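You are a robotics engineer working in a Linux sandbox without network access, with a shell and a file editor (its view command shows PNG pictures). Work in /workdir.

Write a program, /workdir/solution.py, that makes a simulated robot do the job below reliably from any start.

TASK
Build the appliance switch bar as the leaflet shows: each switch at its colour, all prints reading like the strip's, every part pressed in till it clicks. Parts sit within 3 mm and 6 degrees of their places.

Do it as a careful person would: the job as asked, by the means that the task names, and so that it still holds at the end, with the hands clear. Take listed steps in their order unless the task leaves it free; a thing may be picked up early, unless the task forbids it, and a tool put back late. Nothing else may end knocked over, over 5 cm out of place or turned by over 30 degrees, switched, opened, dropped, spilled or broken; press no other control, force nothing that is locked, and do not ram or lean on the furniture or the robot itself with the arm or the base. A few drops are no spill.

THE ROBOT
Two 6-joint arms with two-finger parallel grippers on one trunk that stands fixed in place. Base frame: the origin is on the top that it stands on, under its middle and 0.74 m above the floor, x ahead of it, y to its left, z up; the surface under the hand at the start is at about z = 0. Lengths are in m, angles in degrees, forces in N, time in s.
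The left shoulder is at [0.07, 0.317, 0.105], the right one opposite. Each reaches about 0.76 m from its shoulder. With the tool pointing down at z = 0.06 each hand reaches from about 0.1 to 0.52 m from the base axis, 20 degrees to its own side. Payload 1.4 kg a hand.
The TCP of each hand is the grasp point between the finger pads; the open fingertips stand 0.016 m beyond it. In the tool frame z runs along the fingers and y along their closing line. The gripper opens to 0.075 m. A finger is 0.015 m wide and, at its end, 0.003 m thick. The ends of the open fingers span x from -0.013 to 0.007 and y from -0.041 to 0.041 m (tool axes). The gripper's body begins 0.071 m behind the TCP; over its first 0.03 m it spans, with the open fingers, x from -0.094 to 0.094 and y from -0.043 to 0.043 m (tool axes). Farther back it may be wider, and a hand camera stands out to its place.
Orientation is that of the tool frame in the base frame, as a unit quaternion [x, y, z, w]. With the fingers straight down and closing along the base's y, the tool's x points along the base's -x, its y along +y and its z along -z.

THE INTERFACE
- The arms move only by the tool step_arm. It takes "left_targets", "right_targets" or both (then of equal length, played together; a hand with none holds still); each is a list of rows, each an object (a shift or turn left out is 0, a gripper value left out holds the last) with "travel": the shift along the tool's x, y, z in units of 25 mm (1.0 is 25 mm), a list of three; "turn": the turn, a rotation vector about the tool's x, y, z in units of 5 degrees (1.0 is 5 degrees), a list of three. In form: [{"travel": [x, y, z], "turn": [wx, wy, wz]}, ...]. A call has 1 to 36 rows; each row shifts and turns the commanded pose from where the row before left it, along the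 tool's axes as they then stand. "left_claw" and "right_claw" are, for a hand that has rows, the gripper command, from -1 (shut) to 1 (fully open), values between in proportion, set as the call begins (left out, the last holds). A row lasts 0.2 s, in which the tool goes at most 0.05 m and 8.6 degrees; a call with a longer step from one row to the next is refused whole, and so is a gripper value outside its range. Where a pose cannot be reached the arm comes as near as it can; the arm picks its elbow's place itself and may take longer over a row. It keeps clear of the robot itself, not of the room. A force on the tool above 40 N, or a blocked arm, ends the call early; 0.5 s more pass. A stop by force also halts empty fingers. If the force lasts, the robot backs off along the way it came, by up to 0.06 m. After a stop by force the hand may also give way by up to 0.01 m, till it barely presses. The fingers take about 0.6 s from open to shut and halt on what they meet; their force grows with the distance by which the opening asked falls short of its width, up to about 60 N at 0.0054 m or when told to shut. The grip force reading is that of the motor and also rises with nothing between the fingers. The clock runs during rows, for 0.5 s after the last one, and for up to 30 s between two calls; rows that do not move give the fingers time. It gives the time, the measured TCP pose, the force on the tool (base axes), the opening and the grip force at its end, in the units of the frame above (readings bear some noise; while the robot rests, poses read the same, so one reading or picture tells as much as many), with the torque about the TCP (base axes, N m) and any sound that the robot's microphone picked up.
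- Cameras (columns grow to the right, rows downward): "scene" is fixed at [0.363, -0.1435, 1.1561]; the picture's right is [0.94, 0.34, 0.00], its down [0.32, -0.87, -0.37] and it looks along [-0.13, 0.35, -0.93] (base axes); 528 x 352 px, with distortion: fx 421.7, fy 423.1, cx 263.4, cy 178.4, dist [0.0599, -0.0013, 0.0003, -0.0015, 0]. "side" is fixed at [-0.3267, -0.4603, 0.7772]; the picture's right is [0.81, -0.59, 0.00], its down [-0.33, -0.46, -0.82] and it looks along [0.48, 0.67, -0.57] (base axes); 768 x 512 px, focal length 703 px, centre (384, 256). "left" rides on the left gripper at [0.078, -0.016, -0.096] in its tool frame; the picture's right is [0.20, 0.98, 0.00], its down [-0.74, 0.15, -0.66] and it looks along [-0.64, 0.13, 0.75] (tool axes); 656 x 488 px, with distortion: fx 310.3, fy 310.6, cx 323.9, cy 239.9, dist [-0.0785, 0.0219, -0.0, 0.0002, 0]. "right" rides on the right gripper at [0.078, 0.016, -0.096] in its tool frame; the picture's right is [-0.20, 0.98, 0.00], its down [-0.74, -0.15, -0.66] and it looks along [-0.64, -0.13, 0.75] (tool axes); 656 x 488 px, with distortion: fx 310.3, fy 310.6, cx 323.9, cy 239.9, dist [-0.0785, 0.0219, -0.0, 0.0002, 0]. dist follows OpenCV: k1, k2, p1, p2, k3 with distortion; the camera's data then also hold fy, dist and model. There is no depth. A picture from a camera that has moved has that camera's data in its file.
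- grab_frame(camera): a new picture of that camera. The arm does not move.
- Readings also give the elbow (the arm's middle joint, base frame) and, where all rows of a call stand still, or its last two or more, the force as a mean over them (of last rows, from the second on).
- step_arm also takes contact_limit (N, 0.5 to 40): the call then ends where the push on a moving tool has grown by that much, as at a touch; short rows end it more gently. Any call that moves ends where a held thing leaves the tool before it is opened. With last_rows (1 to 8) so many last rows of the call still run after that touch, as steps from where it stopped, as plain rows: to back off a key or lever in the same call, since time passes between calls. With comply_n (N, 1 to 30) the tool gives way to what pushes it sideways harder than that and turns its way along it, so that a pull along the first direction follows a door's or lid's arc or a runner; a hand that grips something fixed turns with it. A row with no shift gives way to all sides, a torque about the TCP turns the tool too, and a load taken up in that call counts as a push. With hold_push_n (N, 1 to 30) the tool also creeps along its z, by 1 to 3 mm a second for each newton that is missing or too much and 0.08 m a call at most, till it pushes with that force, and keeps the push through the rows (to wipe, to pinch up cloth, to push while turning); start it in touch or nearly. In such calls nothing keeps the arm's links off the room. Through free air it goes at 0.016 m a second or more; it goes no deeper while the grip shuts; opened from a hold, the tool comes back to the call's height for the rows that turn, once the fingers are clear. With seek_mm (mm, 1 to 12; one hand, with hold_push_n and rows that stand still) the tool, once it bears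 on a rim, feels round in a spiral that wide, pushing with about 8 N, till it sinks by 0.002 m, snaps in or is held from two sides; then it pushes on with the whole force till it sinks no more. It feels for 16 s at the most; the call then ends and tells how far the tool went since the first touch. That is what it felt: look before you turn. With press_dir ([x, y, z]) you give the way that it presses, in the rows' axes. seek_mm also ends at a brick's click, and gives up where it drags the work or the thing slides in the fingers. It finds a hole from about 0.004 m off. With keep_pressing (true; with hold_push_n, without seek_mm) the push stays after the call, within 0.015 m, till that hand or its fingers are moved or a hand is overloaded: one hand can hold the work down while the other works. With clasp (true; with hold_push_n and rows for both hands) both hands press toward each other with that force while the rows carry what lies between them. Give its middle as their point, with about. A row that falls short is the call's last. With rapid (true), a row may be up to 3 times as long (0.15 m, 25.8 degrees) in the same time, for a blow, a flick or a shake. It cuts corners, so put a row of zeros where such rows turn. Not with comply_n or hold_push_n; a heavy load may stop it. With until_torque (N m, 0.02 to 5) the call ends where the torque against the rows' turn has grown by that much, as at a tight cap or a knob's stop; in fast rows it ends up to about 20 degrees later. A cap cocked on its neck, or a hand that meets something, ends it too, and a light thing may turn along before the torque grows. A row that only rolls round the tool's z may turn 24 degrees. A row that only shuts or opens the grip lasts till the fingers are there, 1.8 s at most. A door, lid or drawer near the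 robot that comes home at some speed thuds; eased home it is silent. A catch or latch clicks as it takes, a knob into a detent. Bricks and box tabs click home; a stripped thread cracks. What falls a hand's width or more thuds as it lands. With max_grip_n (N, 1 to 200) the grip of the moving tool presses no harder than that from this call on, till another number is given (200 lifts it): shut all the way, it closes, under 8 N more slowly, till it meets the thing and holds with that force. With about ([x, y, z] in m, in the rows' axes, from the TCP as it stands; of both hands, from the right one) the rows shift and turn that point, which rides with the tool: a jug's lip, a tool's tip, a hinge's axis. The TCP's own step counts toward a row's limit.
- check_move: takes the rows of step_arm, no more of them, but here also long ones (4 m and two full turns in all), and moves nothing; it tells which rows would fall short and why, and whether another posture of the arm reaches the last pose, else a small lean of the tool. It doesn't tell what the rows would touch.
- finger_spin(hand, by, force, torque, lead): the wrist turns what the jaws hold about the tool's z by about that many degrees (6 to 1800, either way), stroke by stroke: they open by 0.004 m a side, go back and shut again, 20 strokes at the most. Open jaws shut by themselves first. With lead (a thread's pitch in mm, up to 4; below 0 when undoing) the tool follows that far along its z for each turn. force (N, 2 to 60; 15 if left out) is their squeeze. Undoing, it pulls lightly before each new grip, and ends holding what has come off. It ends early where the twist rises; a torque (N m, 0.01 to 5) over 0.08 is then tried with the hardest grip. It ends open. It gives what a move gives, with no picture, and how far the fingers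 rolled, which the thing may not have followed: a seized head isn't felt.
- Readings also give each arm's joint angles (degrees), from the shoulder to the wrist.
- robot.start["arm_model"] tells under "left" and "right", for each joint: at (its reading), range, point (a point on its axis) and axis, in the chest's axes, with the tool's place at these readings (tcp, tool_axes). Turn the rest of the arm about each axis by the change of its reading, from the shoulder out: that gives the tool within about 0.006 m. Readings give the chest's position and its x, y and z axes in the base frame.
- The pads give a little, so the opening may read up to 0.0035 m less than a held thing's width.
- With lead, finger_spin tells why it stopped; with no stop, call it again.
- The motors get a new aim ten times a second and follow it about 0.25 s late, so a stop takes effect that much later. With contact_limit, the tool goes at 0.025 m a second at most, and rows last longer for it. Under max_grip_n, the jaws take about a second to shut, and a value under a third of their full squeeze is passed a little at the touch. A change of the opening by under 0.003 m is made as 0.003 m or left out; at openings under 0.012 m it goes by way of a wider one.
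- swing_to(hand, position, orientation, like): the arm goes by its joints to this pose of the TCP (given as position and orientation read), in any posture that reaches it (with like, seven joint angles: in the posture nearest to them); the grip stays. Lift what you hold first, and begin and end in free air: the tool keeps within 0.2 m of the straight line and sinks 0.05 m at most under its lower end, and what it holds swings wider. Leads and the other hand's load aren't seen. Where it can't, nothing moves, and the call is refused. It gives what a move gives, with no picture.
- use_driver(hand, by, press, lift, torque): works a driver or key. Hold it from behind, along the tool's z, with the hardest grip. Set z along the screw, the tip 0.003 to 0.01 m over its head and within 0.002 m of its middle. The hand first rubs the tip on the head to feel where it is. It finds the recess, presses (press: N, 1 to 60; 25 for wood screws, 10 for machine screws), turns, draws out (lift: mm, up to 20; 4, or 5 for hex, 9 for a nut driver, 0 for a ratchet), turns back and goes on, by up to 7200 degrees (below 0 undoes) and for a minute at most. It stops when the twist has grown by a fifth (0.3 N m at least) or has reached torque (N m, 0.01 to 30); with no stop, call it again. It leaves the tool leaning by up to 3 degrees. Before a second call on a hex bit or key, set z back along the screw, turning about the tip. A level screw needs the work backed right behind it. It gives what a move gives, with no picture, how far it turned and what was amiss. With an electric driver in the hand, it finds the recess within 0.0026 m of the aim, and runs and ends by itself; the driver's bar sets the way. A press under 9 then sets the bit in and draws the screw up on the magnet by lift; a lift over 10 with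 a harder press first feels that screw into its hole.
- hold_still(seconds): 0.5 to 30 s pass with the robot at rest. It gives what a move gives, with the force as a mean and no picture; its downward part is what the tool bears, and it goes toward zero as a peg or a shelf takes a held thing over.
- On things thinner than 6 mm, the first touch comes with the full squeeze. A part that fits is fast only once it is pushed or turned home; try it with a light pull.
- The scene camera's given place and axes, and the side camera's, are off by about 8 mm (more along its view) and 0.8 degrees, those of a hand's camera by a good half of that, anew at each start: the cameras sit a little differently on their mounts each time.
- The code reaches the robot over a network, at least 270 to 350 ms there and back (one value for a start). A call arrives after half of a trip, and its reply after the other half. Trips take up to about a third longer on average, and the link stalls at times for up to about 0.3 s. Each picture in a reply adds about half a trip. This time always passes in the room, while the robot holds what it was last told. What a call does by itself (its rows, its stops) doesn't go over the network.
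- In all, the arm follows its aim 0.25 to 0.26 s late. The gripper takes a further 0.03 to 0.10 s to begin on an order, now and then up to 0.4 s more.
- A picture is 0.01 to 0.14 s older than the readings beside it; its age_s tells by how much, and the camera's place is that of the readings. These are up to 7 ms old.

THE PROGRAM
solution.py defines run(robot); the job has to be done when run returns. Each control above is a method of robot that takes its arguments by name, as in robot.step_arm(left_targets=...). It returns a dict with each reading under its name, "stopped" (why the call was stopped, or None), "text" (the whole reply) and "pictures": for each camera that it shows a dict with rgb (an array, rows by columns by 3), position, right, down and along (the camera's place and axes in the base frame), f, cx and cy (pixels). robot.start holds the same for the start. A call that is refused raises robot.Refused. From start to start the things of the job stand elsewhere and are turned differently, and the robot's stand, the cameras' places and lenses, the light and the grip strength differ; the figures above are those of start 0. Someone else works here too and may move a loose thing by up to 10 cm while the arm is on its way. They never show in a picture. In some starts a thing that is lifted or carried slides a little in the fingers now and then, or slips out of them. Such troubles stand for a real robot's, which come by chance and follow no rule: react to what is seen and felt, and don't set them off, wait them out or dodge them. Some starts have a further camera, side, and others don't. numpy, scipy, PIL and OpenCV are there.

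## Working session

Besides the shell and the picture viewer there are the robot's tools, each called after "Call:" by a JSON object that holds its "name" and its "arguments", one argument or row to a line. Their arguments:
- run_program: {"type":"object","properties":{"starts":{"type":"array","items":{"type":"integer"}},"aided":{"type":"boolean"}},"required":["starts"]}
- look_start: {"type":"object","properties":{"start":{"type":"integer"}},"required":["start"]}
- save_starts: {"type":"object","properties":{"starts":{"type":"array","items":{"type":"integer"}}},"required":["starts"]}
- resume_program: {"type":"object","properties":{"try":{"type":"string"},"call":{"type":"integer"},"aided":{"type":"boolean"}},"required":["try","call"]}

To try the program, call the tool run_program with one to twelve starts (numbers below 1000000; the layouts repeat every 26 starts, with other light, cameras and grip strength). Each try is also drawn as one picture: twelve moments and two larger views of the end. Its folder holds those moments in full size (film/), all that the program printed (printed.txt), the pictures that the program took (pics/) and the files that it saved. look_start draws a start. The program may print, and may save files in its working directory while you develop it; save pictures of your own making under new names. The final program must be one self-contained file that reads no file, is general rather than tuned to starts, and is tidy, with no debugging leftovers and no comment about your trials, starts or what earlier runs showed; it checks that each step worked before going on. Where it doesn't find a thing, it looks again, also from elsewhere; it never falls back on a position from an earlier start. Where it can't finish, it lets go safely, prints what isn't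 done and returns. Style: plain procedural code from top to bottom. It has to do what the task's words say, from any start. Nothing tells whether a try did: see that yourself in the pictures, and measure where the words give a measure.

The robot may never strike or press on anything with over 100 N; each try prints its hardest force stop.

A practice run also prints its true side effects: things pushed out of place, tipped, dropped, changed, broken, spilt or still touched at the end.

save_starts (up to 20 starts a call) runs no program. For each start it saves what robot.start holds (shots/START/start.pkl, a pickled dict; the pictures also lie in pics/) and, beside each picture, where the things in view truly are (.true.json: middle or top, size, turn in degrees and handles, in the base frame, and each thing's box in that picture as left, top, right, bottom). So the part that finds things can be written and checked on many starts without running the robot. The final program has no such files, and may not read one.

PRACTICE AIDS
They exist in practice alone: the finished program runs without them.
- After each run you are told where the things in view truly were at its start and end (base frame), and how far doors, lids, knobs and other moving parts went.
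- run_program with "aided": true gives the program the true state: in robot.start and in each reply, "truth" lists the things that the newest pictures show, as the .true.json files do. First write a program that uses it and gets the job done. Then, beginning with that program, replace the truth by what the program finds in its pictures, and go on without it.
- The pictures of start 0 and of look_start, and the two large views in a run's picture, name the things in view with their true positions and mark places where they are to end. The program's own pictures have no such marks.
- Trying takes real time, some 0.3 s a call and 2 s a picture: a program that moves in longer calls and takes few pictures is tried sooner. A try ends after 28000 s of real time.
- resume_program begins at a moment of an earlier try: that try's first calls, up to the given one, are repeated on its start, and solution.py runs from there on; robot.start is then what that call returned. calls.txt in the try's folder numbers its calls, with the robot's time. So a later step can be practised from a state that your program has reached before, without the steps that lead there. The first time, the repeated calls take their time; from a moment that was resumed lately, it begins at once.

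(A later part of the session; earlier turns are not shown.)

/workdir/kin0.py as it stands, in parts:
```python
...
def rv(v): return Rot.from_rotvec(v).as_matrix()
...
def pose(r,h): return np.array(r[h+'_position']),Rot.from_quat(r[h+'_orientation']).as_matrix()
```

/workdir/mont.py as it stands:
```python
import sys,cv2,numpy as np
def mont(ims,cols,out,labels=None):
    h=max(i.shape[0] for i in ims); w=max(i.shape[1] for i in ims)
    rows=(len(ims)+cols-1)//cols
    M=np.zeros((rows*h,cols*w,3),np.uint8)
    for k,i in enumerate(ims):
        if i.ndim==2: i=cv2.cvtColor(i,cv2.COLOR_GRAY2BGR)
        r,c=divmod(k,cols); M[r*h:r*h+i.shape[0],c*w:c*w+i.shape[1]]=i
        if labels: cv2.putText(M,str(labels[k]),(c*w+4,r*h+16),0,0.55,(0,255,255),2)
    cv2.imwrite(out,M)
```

```bash
cd /workdir; cat runs/005_start0/printed.txt
```

```text
a None [0.2821, 0.3103, 0.0911] [-13.8, -8.7, 0.0, 120.3, 68.6, 89.9, 76.0]
[1.5, 0, 0] [280.7 307.9  89.4] [-0.2  0.4 -0.3] [-13.4, -8.9, 0.0, 121.0, 68.4, 89.9, 76.3] [0.9, 1.1, -0.1] 4.1
[1.5, 0, 0] [280.7 307.4  89.5] [-0.2  0.4 -0.3] [-13.3, -8.9, 0.0, 120.9, 68.4, 89.9, 76.5] [0.9, 1.1, -0.2] 5.2
[1.5, 0, 0] [281.1 305.9  89.9] [-0.2  0.2 -0.3] [-12.8, -9.1, 0.0, 121.0, 68.4, 89.9, 76.9] [1.4, 1.0, 0.1] 6.2
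[1.5, 0, 0] [281.5 304.   89.9] [-0.2  0.2 -0.3] [-12.4, -9.1, 0.0, 121.0, 68.4, 89.9, 77.4] [1.2, 0.8, 0.1] 7.2
[1.5, 0, 0] [281.7 303.   90.9] [-0.2  0.  -0.3] [-12.1, -9.3, 0.0, 121.0, 68.4, 89.9, 77.7] [1.4, 0.7, -0.5] 8.3
[1.5, 0, 0] [281.8 301.7  90.8] [-0.2  0.  -0.3] [-11.8, -9.3, 0.0, 121.0, 68.4, 89.8, 78.0] [1.2, 1.8, 0.2] 9.3
[-1.5, 0, 0] [281.4 302.   90. ] [-0.2  0.1 -0.2] [-11.9, -9.3, 0.0, 121.1, 68.4, 89.9, 78.0] [1.0, -0.1, -0.1] 11.1
[-1.5, 0, 0] [281.2 302.5  90. ] [-0.2  0.1 -0.2] [-12.0, -9.4, 0.0, 121.1, 68.4, 89.9, 77.9] [0.8, -0.6, -0.2] 12.2
[-1.5, 0, 0] [281.3 303.7  90. ] [-0.2  0.1 -0.2] [-12.2, -9.3, 0.0, 121.1, 68.3, 89.9, 77.6] [1.0, 0.0, 0.3] 13.2
[-1.5, 0, 0] [281.  305.4  90. ] [-0.2  0.1 -0.2] [-12.7, -9.3, 0.0, 121.1, 68.3, 89.9, 77.2] [0.8, -0.3, 0.9] 14.3
[-1.5, 0, 0] [280.6 306.7  90.2] [-0.2  0.1 -0.2] [-13.0, -9.3, 0.0, 121.1, 68.3, 89.9, 76.9] [0.4, -0.5, -0.1] 15.3
[-1.5, 0, 0] [280.1 307.8  90.1] [-0.2  0.1 -0.2] [-13.4, -9.4, 0.0, 121.1, 68.4, 89.9, 76.4] [0.2, -1.1, -0.7] 16.4
[0, 1.5, 0] [280.1 307.8  90.1] [-0.1  0.1 -0.2] [-13.4, -9.4, 0.0, 121.2, 68.3, 89.9, 76.5] [1.3, -0.6, -0.1] 18.2
[0, 1.5, 0] [279.7 308.9  90.4] [-0.2  0.  -0.2] [-13.6, -9.5, 0.0, 121.2, 68.3, 89.9, 76.3] [1.5, -0.5, 0.2] 19.2
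[0, 1.5, 0] [277.8 308.9  89.8] [-0.1  0.1 -0.2] [-13.7, -9.8, 0.0, 121.6, 68.3, 89.9, 76.1] [1.9, 0.1, 0.8] 20.2
[0, 1.5, 0] [276.2 308.3  89.3] [-0.1  0.1 -0.2] [-13.7, -10.2, 0.0, 122.0, 68.3, 89.9, 76.1] [2.0, 0.0, 0.5] 21.3
[0, 1.5, 0] [275.3 308.3  88.9] [-0.2  0.2 -0.2] [-13.7, -10.3, 0.0, 122.2, 68.3, 89.9, 76.1] [2.0, -0.8, 0.2] 22.3
[0, 1.5, 0] [273.8 308.8  89.3] [-0.2  0.  -0.1] [-13.9, -10.7, 0.0, 122.5, 68.3, 89.9, 75.9] [1.8, -0.1, 1.3] 23.4
[0, -1.5, 0] [273.8 308.8  89.2] [-0.2  0.  -0.1] [-14.0, -10.7, 0.0, 122.5, 68.3, 89.9, 75.9] [-0.2, -1.1, -0.9] 25.2
[0, -1.5, 0] [273.9 308.6  89.1] [-0.2  0.  -0.2] [-13.9, -10.7, 0.0, 122.5, 68.3, 89.9, 75.9] [-0.9, 0.0, -0.4] 26.2
[0, -1.5, 0] [273.9 308.3  88.6] [-0.2  0.2 -0.3] [-13.8, -10.5, 0.0, 122.4, 68.3, 89.9, 76.0] [-1.1, -0.7, -0.8] 27.2
[0, -1.5, 0] [274.4 308.7  87.8] [-0.3  0.3 -0.2] [-13.9, -10.3, 0.0, 122.5, 68.2, 89.8, 76.0] [-0.6, -0.1, -1.0] 28.4
[0, -1.5, 0] [274.9 308.7  87.8] [-0.2  0.4 -0.2] [-13.9, -10.1, 0.0, 122.3, 68.2, 89.9, 76.0] [-0.9, -0.6, -1.4] 29.4
[0, -1.5, 0] [276.7 308.9  89. ] [-0.2  0.2  0. ] [-13.8, -9.9, 0.0, 121.9, 68.2, 89.9, 76.2] [-3.4, 0.0, -1.2] 30.4
[0, 0, 1.5] [277.1 308.8  88.2] [-0.2  0.2  0. ] [-13.8, -9.8, 0.0, 121.9, 68.1, 89.9, 76.2] [-0.9, -0.3, -0.4] 32.2
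[0, 0, 1.5] [277.5 308.8  88.2] [-0.2  0.1  0. ] [-13.8, -9.8, 0.0, 121.9, 68.0, 89.9, 76.2] [-1.2, 0.8, 0.4] 33.3
[0, 0, 1.5] [279.3 309.   88.2] [-0.2 -0.3 -0.1] [-13.7, -9.7, 0.0, 121.9, 67.6, 89.9, 76.2] [0.2, 0.2, 1.0] 34.3
[0, 0, 1.5] [280.6 309.4  87.1] [-0.  -0.5 -0.2] [-13.7, -9.7, 0.0, 122.1, 67.1, 89.9, 76.2] [0.4, 0.4, 0.6] 35.3
[0, 0, 1.5] [280.3 309.3  85.8] [-0.  -0.6  0. ] [-13.8, -9.7, 0.0, 122.4, 66.8, 89.9, 76.2] [-1.0, 0.8, 0.7] 36.4
[0, 0, 1.5] [280.4 309.4  84.1] [-0.  -0.6  0. ] [-13.7, -9.7, 0.0, 122.8, 66.3, 89.9, 76.2] [0.3, -0.6, 0.9] 37.4
[0, 0, -1.5] [280.2 309.9  83.7] [-0.  -0.5  0.2] [-13.8, -9.6, 0.0, 122.8, 66.4, 89.9, 76.2] [0.4, -0.4, -0.1] 39.2
[0, 0, -1.5] [279.9 309.5  83.7] [-0.1 -0.4  0. ] [-13.8, -9.6, 0.0, 122.8, 66.5, 89.9, 76.2] [-0.6, -0.3, -1.2] 40.2
[0, 0, -1.5] [279.2 309.8  84. ] [-0.1 -0.2  0.2] [-13.9, -9.6, 0.0, 122.8, 66.6, 89.9, 76.2] [-1.2, -0.7, -0.7] 41.3
[0, 0, -1.5] [278.1 309.4  84.8] [-0.2  0.1  0.1] [-13.9, -9.6, 0.0, 122.6, 67.2, 89.9, 76.2] [-1.0, 0.4, -1.1] 42.3
[0, 0, -1.5] [277.3 309.1  85.9] [-0.2  0.3  0. ] [-13.8, -9.6, 0.0, 122.3, 67.6, 89.9, 76.2] [-0.4, 0.4, -1.7] 43.3
[0, 0, -1.5] [277.5 309.   87.1] [-0.2  0.3  0. ] [-13.8, -9.6, 0.0, 122.0, 67.9, 89.9, 76.2] [-0.8, -1.2, -1.1] 44.4
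[0, 0, 0] [277.6 308.9  87.3] [-0.2  0.3  0. ] [-13.8, -9.6, 0.0, 122.0, 67.9, 89.9, 76.2] [-0.7, -0.3, -0.9] 46.2
[0, 0, 0] [277.6 308.8  87.5] [-0.2  0.3  0. ] [-13.7, -9.6, 0.0, 122.0, 67.9, 89.9, 76.2] [-1.5, -1.3, -2.2] 47.3
[0, 0, 0] [277.7 308.9  87.5] [-0.2  0.2  0. ] [-13.8, -9.6, 0.0, 122.0, 67.9, 89.9, 76.2] [-1.3, -0.1, -0.9] 48.3
0.22 0 15 None [0.2791, 0.2221, 0.1003] [14.4, 13.6, 0.0, 99.2, 81.3, 86.5, 14.5]
0.22 0 -15 None [0.2813, 0.2197, 0.1004] [19.9, -11.3, 0.0, 119.5, 58.3, 94.9, 19.3]
0.22 85 10 None [0.2827, 0.2205, 0.1029] [2.2, -9.8, 0.0, 120.7, 68.3, 80.5, 86.5]
0.22 -85 10 None [0.2775, 0.2207, 0.0986] [33.7, 2.1, 0.0, 110.8, 73.4, 97.3, -50.2]
0.22 45 25 None [0.2785, 0.2208, 0.099] [0.8, 11.7, 0.0, 105.9, 80.0, 73.2, 42.4]
refused 0.22 -45 25 it found no way there; nothing moved
0.22 85 35 None [0.2813, 0.2202, 0.0993] [-12.1, -0.5, 0.0, 124.0, 68.5, 57.4, 68.8]
0.22 -85 35 None [0.2785, 0.2216, 0.0995] [42.0, 18.5, 0.0, 103.1, 85.1, 112.5, -36.9]
0.31 0 15 None [0.2774, 0.3099, 0.0963] [-1.5, 13.0, 0.0, 101.6, 81.6, 90.9, -2.0]
0.31 0 -15 None [0.2811, 0.3102, 0.1] [-2.4, -14.8, 0.0, 122.4, 58.0, 89.7, -2.4]
0.31 85 10 None [0.2773, 0.3098, 0.0985] [-19.6, -5.8, 0.0, 118.2, 71.4, 81.5, 64.4]
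0.31 -85 10 None [0.2805, 0.3089, 0.0988] [14.9, -6.0, 0.0, 118.4, 71.4, 98.5, -69.2]
0.31 45 25 None [0.2783, 0.3111, 0.0995] [-16.2, 15.4, 0.0, 101.6, 84.7, 79.0, 25.8]
0.31 -45 25 None [0.281, 0.3099, 0.0988] [12.5, 15.4, 0.0, 102.1, 84.2, 102.7, -29.3]
0.31 85 35 None [0.2794, 0.3102, 0.099] [-31.0, 9.6, 0.0, 114.2, 79.0, 63.1, 47.9]
0.31 -85 35 None [0.2795, 0.3097, 0.0985] [27.4, 7.2, 0.0, 117.0, 76.9, 118.4, -51.6]
0.4 0 15 None [0.2796, 0.3993, 0.0998] [-17.6, 15.0, 0.0, 97.6, 81.4, 95.0, -18.0]
0.4 0 -15 None [0.2815, 0.4004, 0.1] [-24.3, -9.5, 0.0, 118.1, 58.3, 84.1, -23.7]
0.4 85 10 None [0.278, 0.3987, 0.0996] [-36.9, 4.6, 0.0, 107.9, 74.1, 83.1, 47.0]
0.4 -85 10 None [0.2805, 0.3995, 0.0996] [-7.3, -8.6, 0.0, 120.5, 68.2, 99.5, -91.8]
refused 0.4 45 25 it found no way there; nothing moved
0.4 -45 25 None [0.2779, 0.3992, 0.0999] [-4.4, 11.5, 0.0, 106.0, 79.2, 108.2, -46.8]
0.4 85 35 None [0.2791, 0.3989, 0.0988] [-44.5, 21.7, 0.0, 98.8, 86.9, 68.9, 34.3]
0.4 -85 35 None [0.2808, 0.3994, 0.0991] [7.4, -2.2, 0.0, 125.5, 65.6, 123.4, -74.2]
0.4 0 5 None [0.4081, 0.3998, 0.0675] [-13.6, 34.9, 0.0, 72.9, 76.5, 91.7, -13.7]
0.4 0 -15 None [0.4121, 0.4002, 0.0637] [-15.8, 17.9, 0.0, 97.0, 51.0, 86.3, -15.0]
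0.4 85 10 None [0.4075, 0.4, 0.0664] [-25.6, 29.6, 0.0, 82.8, 72.5, 81.9, 58.4]
0.4 -60 10 None [0.41, 0.3993, 0.061] [-5.7, 29.1, 0.0, 84.9, 70.9, 98.6, -64.7]
0.5 0 5 None [0.4092, 0.5, 0.0676] [-26.0, 45.0, 0.0, 56.2, 83.1, 92.5, -26.3]
0.5 0 -15 None [0.4109, 0.5002, 0.0627] [-29.5, 26.7, 0.0, 84.9, 55.7, 83.2, -28.7]
0.5 85 10 None [0.4096, 0.4987, 0.0678] [-37.1, 43.8, 0.0, 59.4, 83.2, 82.9, 46.9]
0.5 -60 10 None [0.4106, 0.4998, 0.0606] [-19.7, 33.7, 0.0, 77.7, 71.2, 99.5, -78.9]
```

```bash
cd /workdir; cat > dv.py <<'E'
from mont import *
from kin0 import *
def crop(rgb,x0,y0,x1,y1,z,grid=20,gamma=1):
    c=cv2.resize(rgb[y0:y1,x0:x1,::-1],None,fx=z,fy=z,interpolation=cv2.INTER_CUBIC)
    if gamma!=1: c=(255*(c/255.)**gamma).astype(np.uint8)
    if grid:
        for x in range((x0//grid+1)*grid,x1,grid):
            X=int((x-x0+.5)*z); cv2.line(c,(X,0),(X,8),(0,255,255),1); cv2.putText(c,str(x),(X-12,20),0,0.38,(0,255,255),1)
            for y in range((y0//grid+1)*grid,y1,grid): cv2.circle(c,(X,int((y-y0+.5)*z)),1,(255,0,255),-1)
        for y in range((y0//grid+1)*grid,y1,grid):
            Y=int((y-y0+.5)*z); cv2.line(c,(0,Y),(8,Y),(0,255,255),1); cv2.putText(c,str(y),(10,Y+4),0,0.38,(0,255,255),1)
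    return c
E
python3 -c "
from dv import *
s,log=pickle.load(open('runs/005_start0/log.pkl','rb'))
ims=[cv2.resize(l[2]['pictures']['left']['rgb'][:,:,::-1],None,fx=.5,fy=.5,interpolation=cv2.INTER_AREA) for l in log]
mont(ims[6:],6,'v/a.png',list(range(6,len(ims))))
print(log[6][2].keys())
"
```

```text
dict_keys(['stopped', 'text', 'taken', 'pictures'])
```

View /workdir/v/a.png

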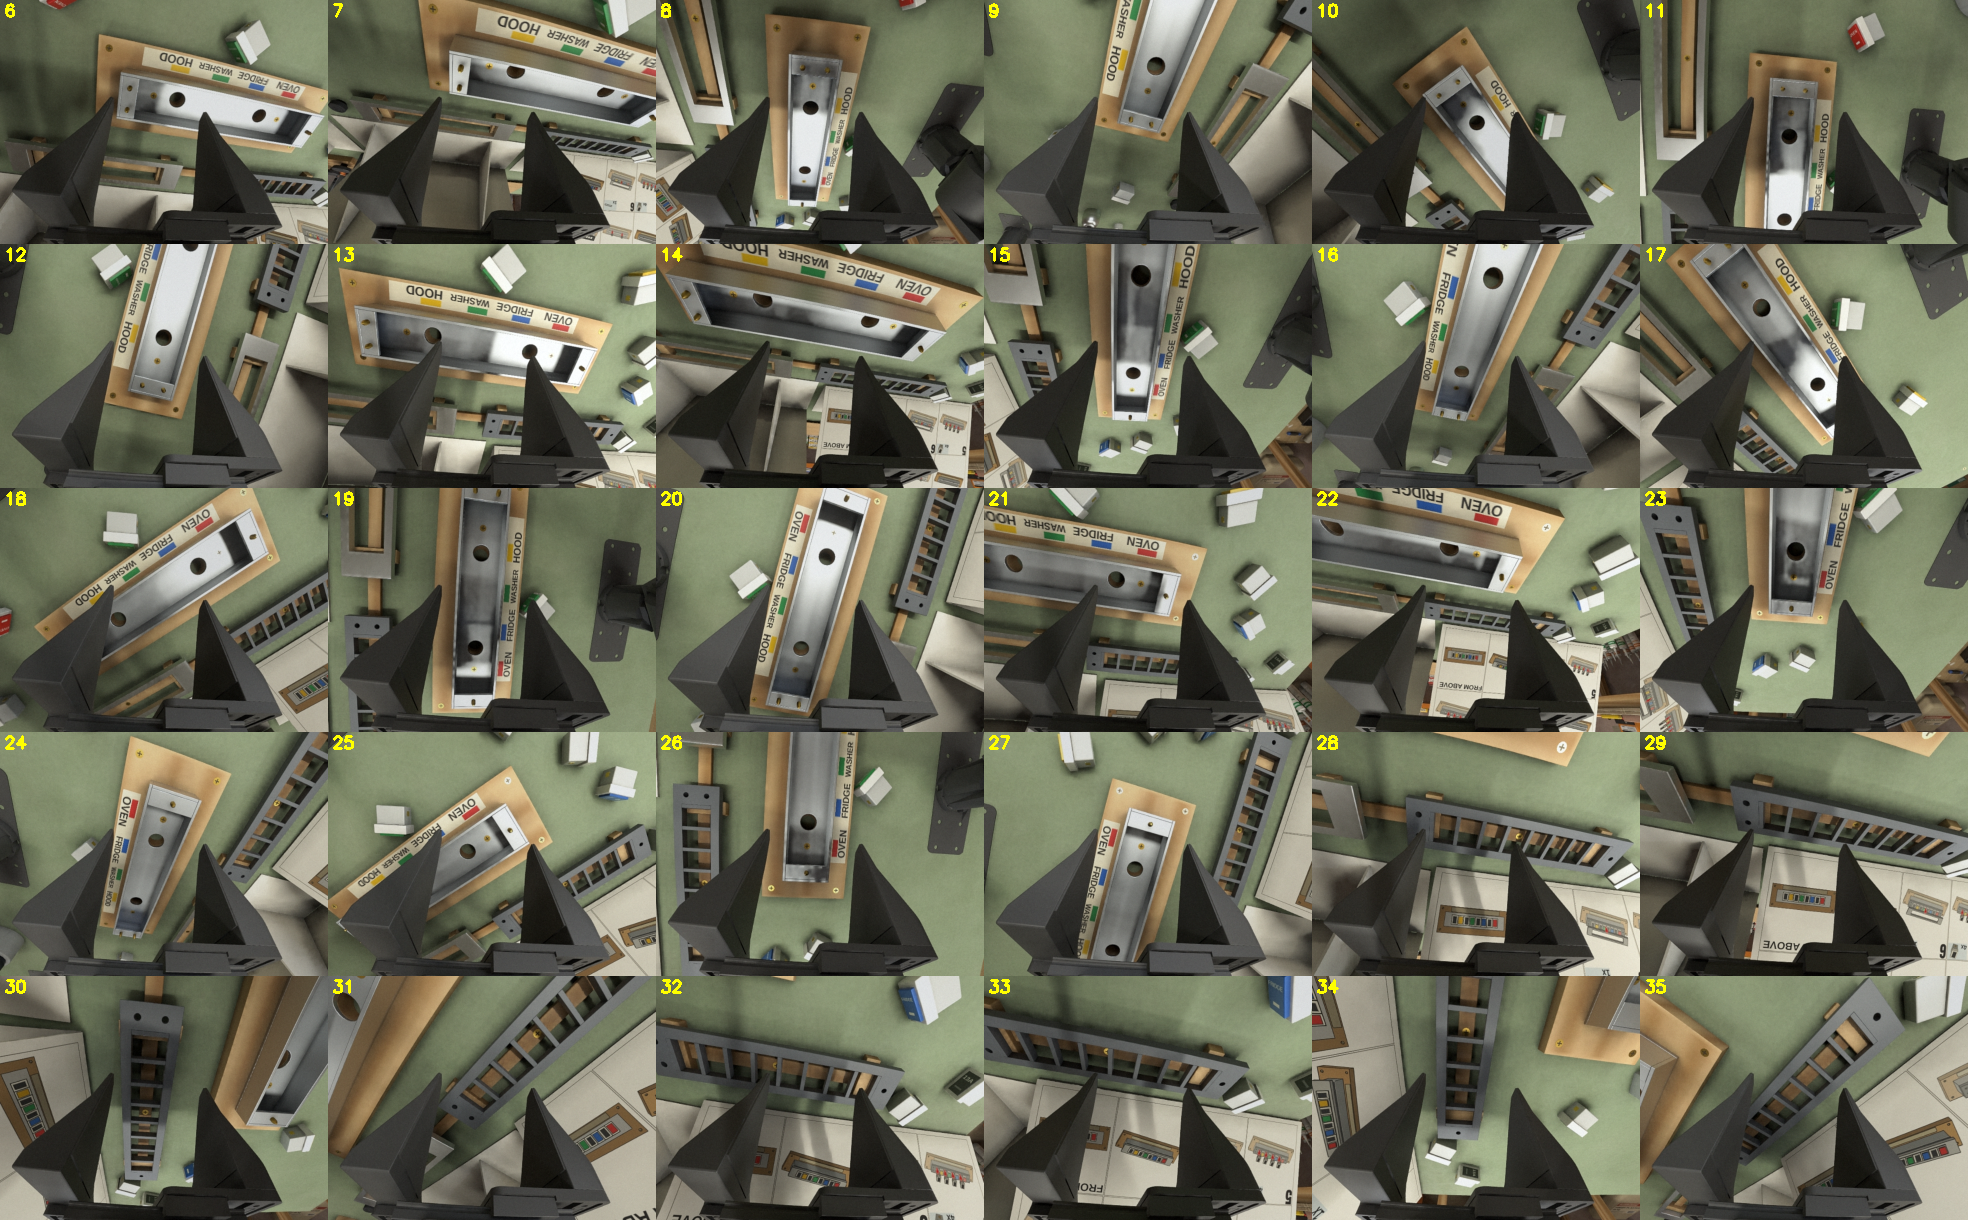

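```bash
cd /workdir; python3 -c "
from dv import *
s,log=pickle.load(open('runs/005_start0/log.pkl','rb'))
a=crop(log[13][2]['pictures']['left']['rgb'],10,30,590,320,3)
b=crop(log[21][2]['pictures']['left']['rgb'],150,30,480,300,3)
c=crop(log[30][2]['pictures']['left']['rgb'],210,30,460,300,3)
M=np.zeros((870+810,1740,3),np.uint8); M[:870]=a; M[870:,:990]=b; M[870:,990:]=c
cv2.imwrite('v/a.png',M)
"
```

```text
(no output)
```

View /workdir/v/a.png

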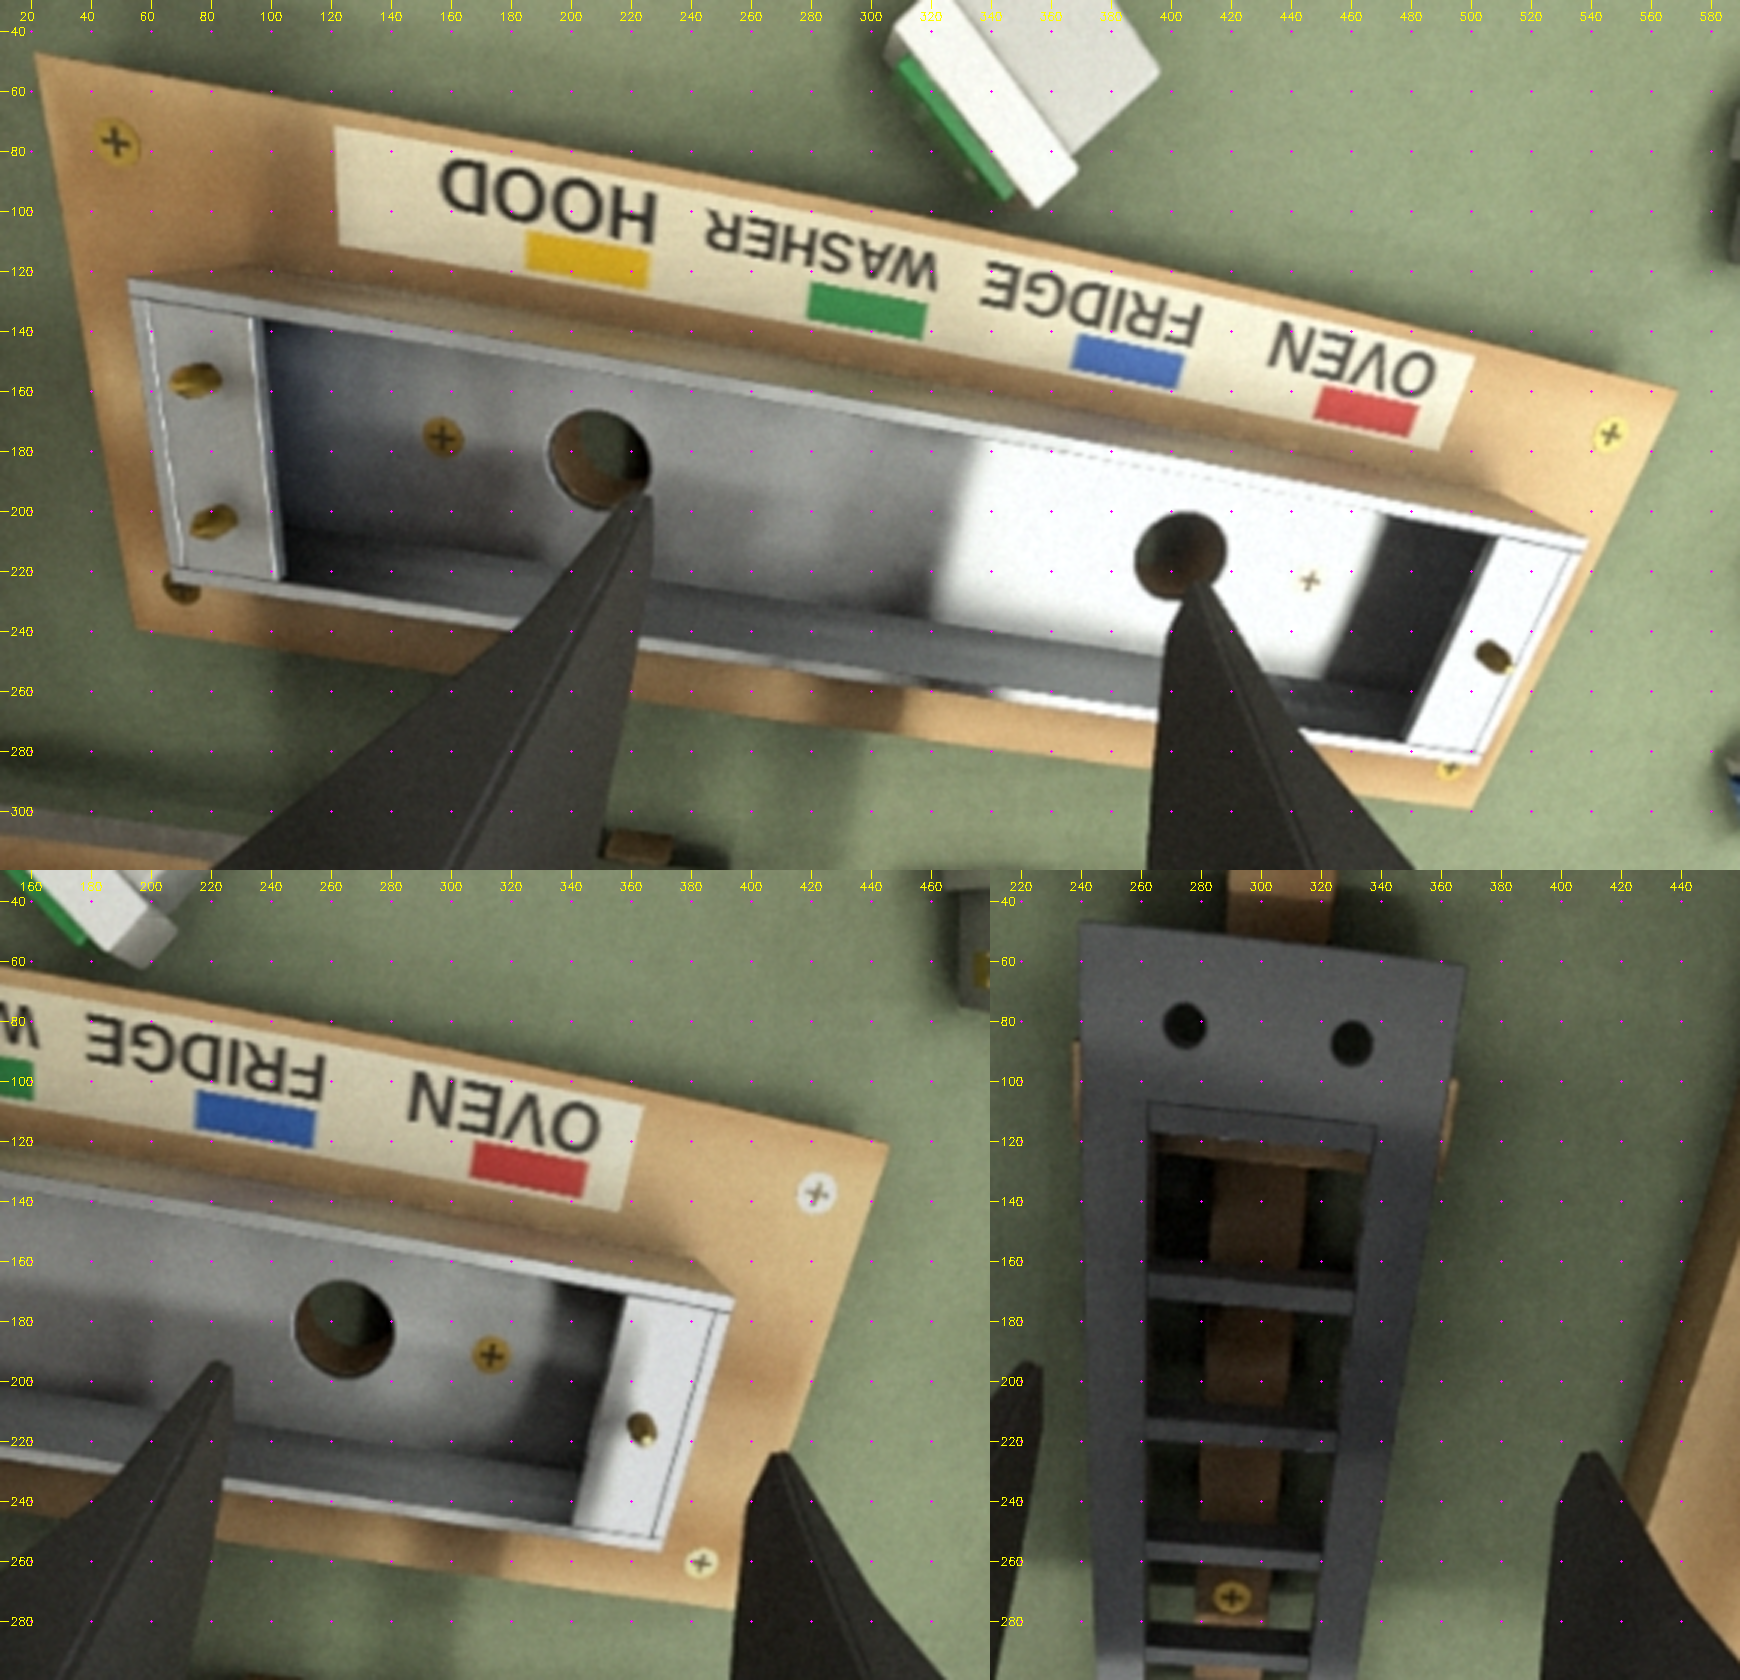

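```bash
cd /workdir; cat > seed.py <<'E'
from dv import *
from scipy.optimize import least_squares
s,log=pickle.load(open('runs/005_start0/log.pkl','rb'))
def proj(pic,R,c,P):
    X=(P-c)@R; x=X[:,:2]/X[:,2:]; k1,k2,p1,p2,k3=pic.get('dist',np.zeros(5)); r2=(x**2).sum(1,keepdims=True)
    d=x*(1+k1*r2+k2*r2**2); d[:,0]+=2*p1*x[:,0]*x[:,1]+p2*(r2[:,0]+2*x[:,0]**2); d[:,1]+=p1*(r2[:,0]+2*x[:,1]**2)+2*p2*x[:,0]*x[:,1]
    return d*[pic['f'],pic.get('fy',pic['f'])]+[pic['cx'],pic['cy']]
P0=dict(cx=280,cy=310,bl=160,bv0=-55,bv1=40,bz=18,L=129,W=27,H=50,su0=-108,su1=108,sv0=-52,sv1=-33,hu=55,fz=20,iu=110,iw=24.5,pv0=-40,pv1=-33,pw=9,pu=91,pu2=65)
def pts(p):
    g=type('o',(),p)
    A={13:[((g.bl,g.bv0,g.bz),(35,53)),((-g.bl,g.bv0,g.bz),(1678,391)),((-g.bl,g.bv1,g.bz),(1474,808)),((g.bl,g.bv1,g.bz),(137,629)),
    ((g.L,-g.W,g.H),(128,279)),((-g.L,-g.W,g.H),(1587,539)),((-g.L,g.W,g.H),(1480,764)),((g.L,g.W,g.H),(172,581)),
    ((g.su1,g.sv0,g.bz),(334,126)),((g.su0,g.sv0,g.bz),(1475,356)),((g.su0,g.sv1,g.bz),(1439,450)),((g.su1,g.sv1,g.bz),(339,244)),
    ((g.hu,0,g.fz),(599,460)),((-g.hu,0,g.fz),(1181,555)),((g.iu,-g.iw,g.H),(263,318)),((g.iu,g.iw,g.H),(286,580)),((-g.iu,-g.iw,g.H),(1497,535)),((-g.iu,g.iw,g.H),(1406,741)),
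    ((g.pu2+g.pw,g.pv0,g.bz),(526,231)),((g.pu2-g.pw,g.pv0,g.bz),(649,252)),((g.pu2-g.pw,g.pv1,g.bz),(648,289)),((-g.pu+g.pw,g.pv0,g.bz),(1322,386)),((-g.pu-g.pw,g.pv1,g.bz),(1410,437)),((g.L,-g.W,g.bz),(262,262)),((-g.L,-g.W,g.bz),(1497,492))],
    21:[((-g.bl,g.bv0,g.bz),(888,1144)),((-g.L,-g.W,g.H),(734,1298)),((-g.L,g.W,g.H),(661,1551)),((g.su0,g.sv0,g.bz),(644,1105)),((g.su0,g.sv1,g.bz),(620,1211)),((-g.hu,0,g.fz),(345,1329)),((-g.iu,-g.iw,g.H),(626,1294)),((-g.iu,g.iw,g.H),(572,1527)),((-g.L,-g.W,g.bz),(696,1259))]}
    o={}
    for k,l in A.items():
        X=np.array([a for a,b in l],float); U=np.array([b for a,b in l])/3-.5+((10,30) if k==13 else (150,30-290))
        o[k]=(np.c_[g.cx+X[:,1],g.cy-X[:,0],X[:,2]]/1000,U)
    return o
K=list(P0)
def res(x):
    p=dict(zip(K,x)); r=[(p['L']-129)*10,(p['bz']-18)*1]
    for i,(k,(X,U)) in enumerate(pts(p).items()):
        pic=log[k][2]['pictures']['left']; d=x[len(K)+6*i:][:6]
        R=rv(np.radians(d[3:]))@np.array([pic['right'],pic['down'],pic['along']]).T
        r+=list((proj(pic,R,pic['position']+d[:3]/1000,X)-U).ravel())+list(d[:3]/20)+[d[5]/20,0]
    return np.r_[r,(x[len(K):][:6]-x[len(K)+6:])/3,(p['fz']-p['bz']-2)*.3]
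o=least_squares(res,list(P0.values())+[0]*12)
print({k:round(v,1) for k,v in zip(K,o.x)}); print(o.x[len(K):].round(1), np.abs(o.fun).max(), o.fun.std())
E
python3 seed.py
```

```text
{'cx': np.float64(285.2), 'cy': np.float64(309.1), 'bl': np.float64(162.9), 'bv0': np.float64(-55.3), 'bv1': np.float64(56.2), 'bz': np.float64(18.0), 'L': np.float64(129.0), 'W': np.float64(25.9), 'H': np.float64(50.1), 'su0': np.float64(-112.1), 'su1': np.float64(113.0), 'sv0': np.float64(-52.5), 'sv1': np.float64(-32.2), 'hu': np.float64(61.2), 'fz': np.float64(22.0), 'iu': np.float64(109.4), 'iw': np.float64(22.9), 'pv0': np.float64(-40.1), 'pv1': np.float64(-33.5), 'pw': np.float64(11.6), 'pu': np.float64(92.9), 'pu2': np.float64(67.0)}
[-0.1  0.8 -4.9  0.1  0.1  0.3  0.1 -0.8 -6.1  0.8 -0.1  0.2] 2.466655294516599 0.5121103814781848
```

```bash
cd /workdir; cat > chk.py <<'E'
from dv import *
import json
from scipy.optimize import least_squares
def proj(pic,R,c,P):
    X=(P-c)@R; x=X[:,:2]/X[:,2:]; k1,k2,p1,p2,k3=pic.get('dist',np.zeros(5)); r2=(x**2).sum(1,keepdims=True)
    d=x*(1+k1*r2+k2*r2**2); d[:,0]+=2*p1*x[:,0]*x[:,1]+p2*(r2[:,0]+2*x[:,0]**2); d[:,1]+=p1*(r2[:,0]+2*x[:,1]**2)+2*p2*x[:,0]*x[:,1]
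    return d*[pic['f'],pic.get('fy',pic['f'])]+[pic['cx'],pic['cy']]
for s in range(26):
  d=pickle.load(open(f'shots/{s}/start.pkl','rb')); o=[]
  for cam in ('left','right','scene'):
    pic=d['pictures'][cam]; H,W=pic['rgb'].shape[:2]
    T=[t for t in json.load(open(f'shots/{s}/pics/000_{cam}.true.json'))['things'] if 'box' in t and max(t['size'])<0.08 and t['box'][0]>0 and t['box'][1]>0 and t['box'][2]<W-1 and t['box'][3]<H-1]
    if not T: o.append('-'); continue
    P=np.array([t['centre'] for t in T]); B=np.array([t['box'] for t in T]); U=(B[:,:2]+B[:,2:])/2
    R=np.array([pic['right'],pic['down'],pic['along']]).T
    o.append(f"{cam} n{len(T)} {np.median(U-proj(pic,R,pic['position'],P),0).round(0)} f{pic['f']:.0f}")
  p,Rt=pose(d,'left'); pic=d['pictures']['left']
  print(s,*o,((pic['position']-p)@Rt*1000).round(1),(pic['along']@Rt).round(3),pic['rgb'].shape,pic['dist'][:2])
E
python3 chk.py
```

```text
0 left n5 [1. 4.] f310 right n2 [  5. -13.] f310 scene n10 [4. 1.] f422 [ 78.6 -17.1 -97.1] [-0.643  0.132  0.754] (488, 656, 3) [-0.0785  0.0219]
1 left n5 [21. -3.] f310 right n2 [ 2. -3.] f310 scene n12 [-3.  5.] f342 [ 78.5 -17.3 -97.3] [-0.642  0.134  0.754] (488, 656, 3) [-0.0785  0.0219]
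2 left n6 [ 7. -6.] f310 right n2 [  6. -11.] f310 scene n12 [ 2. -2.] f316 [ 80.3 -16.7 -96.1] [-0.642  0.133  0.755] (488, 656, 3) [-0.0785  0.0219]
3 left n4 [9. 1.] f310 right n2 [ 0. -3.] f310 scene n13 [-4.  3.] f468 [ 77.9 -15.4 -96.9] [-0.643  0.133  0.754] (488, 656, 3) [-0.0785  0.0219]
4 left n4 [-0.  8.] f310 right n2 [-4.  9.] f310 scene n14 [ 1. -6.] f407 [ 78.2 -15.3 -97.1] [-0.643  0.134  0.754] (488, 656, 3) [-0.0785  0.0219]
5 left n1 [1. 7.] f310 right n4 [ 5. 11.] f310 scene n11 [-0. -1.] f334 [ 77.8 -16.6 -96.7] [-0.643  0.133  0.755] (488, 656, 3) [-0.0785  0.0219]
6 left n5 [4. 3.] f310 right n2 [-13.   6.] f310 scene n12 [1. 4.] f328 [ 78.3 -16.7 -96.8] [-0.643  0.134  0.754] (488, 656, 3) [-0.0785  0.0219]
7 left n1 [  7. -16.] f310 right n2 [-6.  6.] f310 scene n14 [-1.  0.] f398 [ 77.6 -15.7 -97. ] [-0.643  0.131  0.754] (488, 656, 3) [-0.0785  0.0219]
8 left n1 [-12.  15.] f310 right n3 [ 7. 19.] f310 scene n11 [-5. -4.] f468 [ 77.4 -15.6 -96.8] [-0.643  0.134  0.754] (488, 656, 3) [-0.0785  0.0219]
9 left n4 [18.  8.] f310 right n2 [9. 6.] f310 scene n13 [-1.  4.] f363 [ 79.1 -16.4 -96.9] [-0.642  0.134  0.754] (488, 656, 3) [-0.0785  0.0219]
10 - right n2 [  3. -11.] f310 scene n14 [-10.  -2.] f468 [ 79.1 -15.9 -95.5] [-0.643  0.132  0.755] (488, 656, 3) [-0.0785  0.0219]
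11 left n3 [ -4. -10.] f310 right n2 [ -5. -23.] f310 scene n12 [-1. -2.] f357 [ 78.2 -15.1 -97.2] [-0.642  0.132  0.755] (488, 656, 3) [-0.0785  0.0219]
12 - right n2 [-11.  -1.] f310 scene n14 [7. 5.] f441 [ 78.1 -15.2 -97.2] [-0.643  0.133  0.754] (488, 656, 3) [-0.0785  0.0219]
13 left n4 [10.  5.] f310 right n2 [-8.  7.] f310 scene n14 [6. 4.] f373 [ 77.3 -16.8 -97.1] [-0.643  0.134  0.754] (488, 656, 3) [-0.0785  0.0219]
14 - right n2 [3. 1.] f310 scene n11 [ 7. -2.] f378 [ 77.7 -16.7 -96.7] [-0.643  0.135  0.754] (488, 656, 3) [-0.0785  0.0219]
15 - right n2 [-1.  6.] f310 scene n13 [4. 3.] f420 [ 78.9 -16.8 -97.1] [-0.643  0.133  0.754] (488, 656, 3) [-0.0785  0.0219]
16 - right n2 [7. 7.] f310 scene n14 [-2.  3.] f308 [ 77.8 -15.8 -97.1] [-0.644  0.132  0.754] (488, 656, 3) [-0.0785  0.0219]
17 left n1 [17.  4.] f310 right n4 [ 2. -7.] f310 scene n12 [-3. -0.] f402 [ 78.9 -15.9 -96.9] [-0.643  0.133  0.754] (488, 656, 3) [-0.0785  0.0219]
18 left n6 [ 2. -8.] f310 right n2 [13. -1.] f310 scene n11 [-3.  1.] f451 [ 78.1 -15.4 -97.3] [-0.643  0.133  0.754] (488, 656, 3) [-0.0785  0.0219]
19 - right n2 [-2.  7.] f310 scene n14 [-1.  2.] f387 [ 77.8 -16.3 -96.9] [-0.642  0.132  0.755] (488, 656, 3) [-0.0785  0.0219]
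20 left n6 [26. -4.] f310 right n2 [-2. -2.] f310 scene n10 [10. 10.] f448 [ 79.1 -15.6 -96.9] [-0.643  0.132  0.754] (488, 656, 3) [-0.0785  0.0219]
21 left n5 [11.  6.] f310 right n2 [-6. -4.] f310 scene n12 [11. -5.] f468 [ 78.8 -15.5 -97.1] [-0.642  0.132  0.755] (488, 656, 3) [-0.0785  0.0219]
22 left n4 [28. -1.] f310 right n2 [-3.  6.] f310 scene n14 [-5.  1.] f340 [ 78.1 -17.3 -97.2] [-0.642  0.133  0.755] (488, 656, 3) [-0.0785  0.0219]
23 left n4 [4. 5.] f310 right n2 [14. -2.] f310 scene n14 [-3. -4.] f380 [ 78.6 -15.7 -96.4] [-0.644  0.133  0.753] (488, 656, 3) [-0.0785  0.0219]
24 left n2 [23. 18.] f310 right n2 [-5.  6.] f310 scene n11 [-1.  0.] f430 [ 77.5 -15.9 -97. ] [-0.644  0.134  0.754] (488, 656, 3) [-0.0785  0.0219]
25 - right n2 [ 2. -8.] f310 scene n14 [ 1. -4.] f386 [ 77.3 -15.9 -97.3] [-0.643  0.132  0.755] (488, 656, 3) [-0.0785  0.0219]
```

```bash
cd /workdir; python3 -c "
from dv import *
ims=[]
for s in range(0,24,2):
    d=pickle.load(open(f'shots/{s}/start.pkl','rb')); ims.append(d['pictures']['left']['rgb'][:,:,::-1])
mont(ims,3,'v/a.png',list(range(0,24,2)))
"
```

```text
(no output)
```

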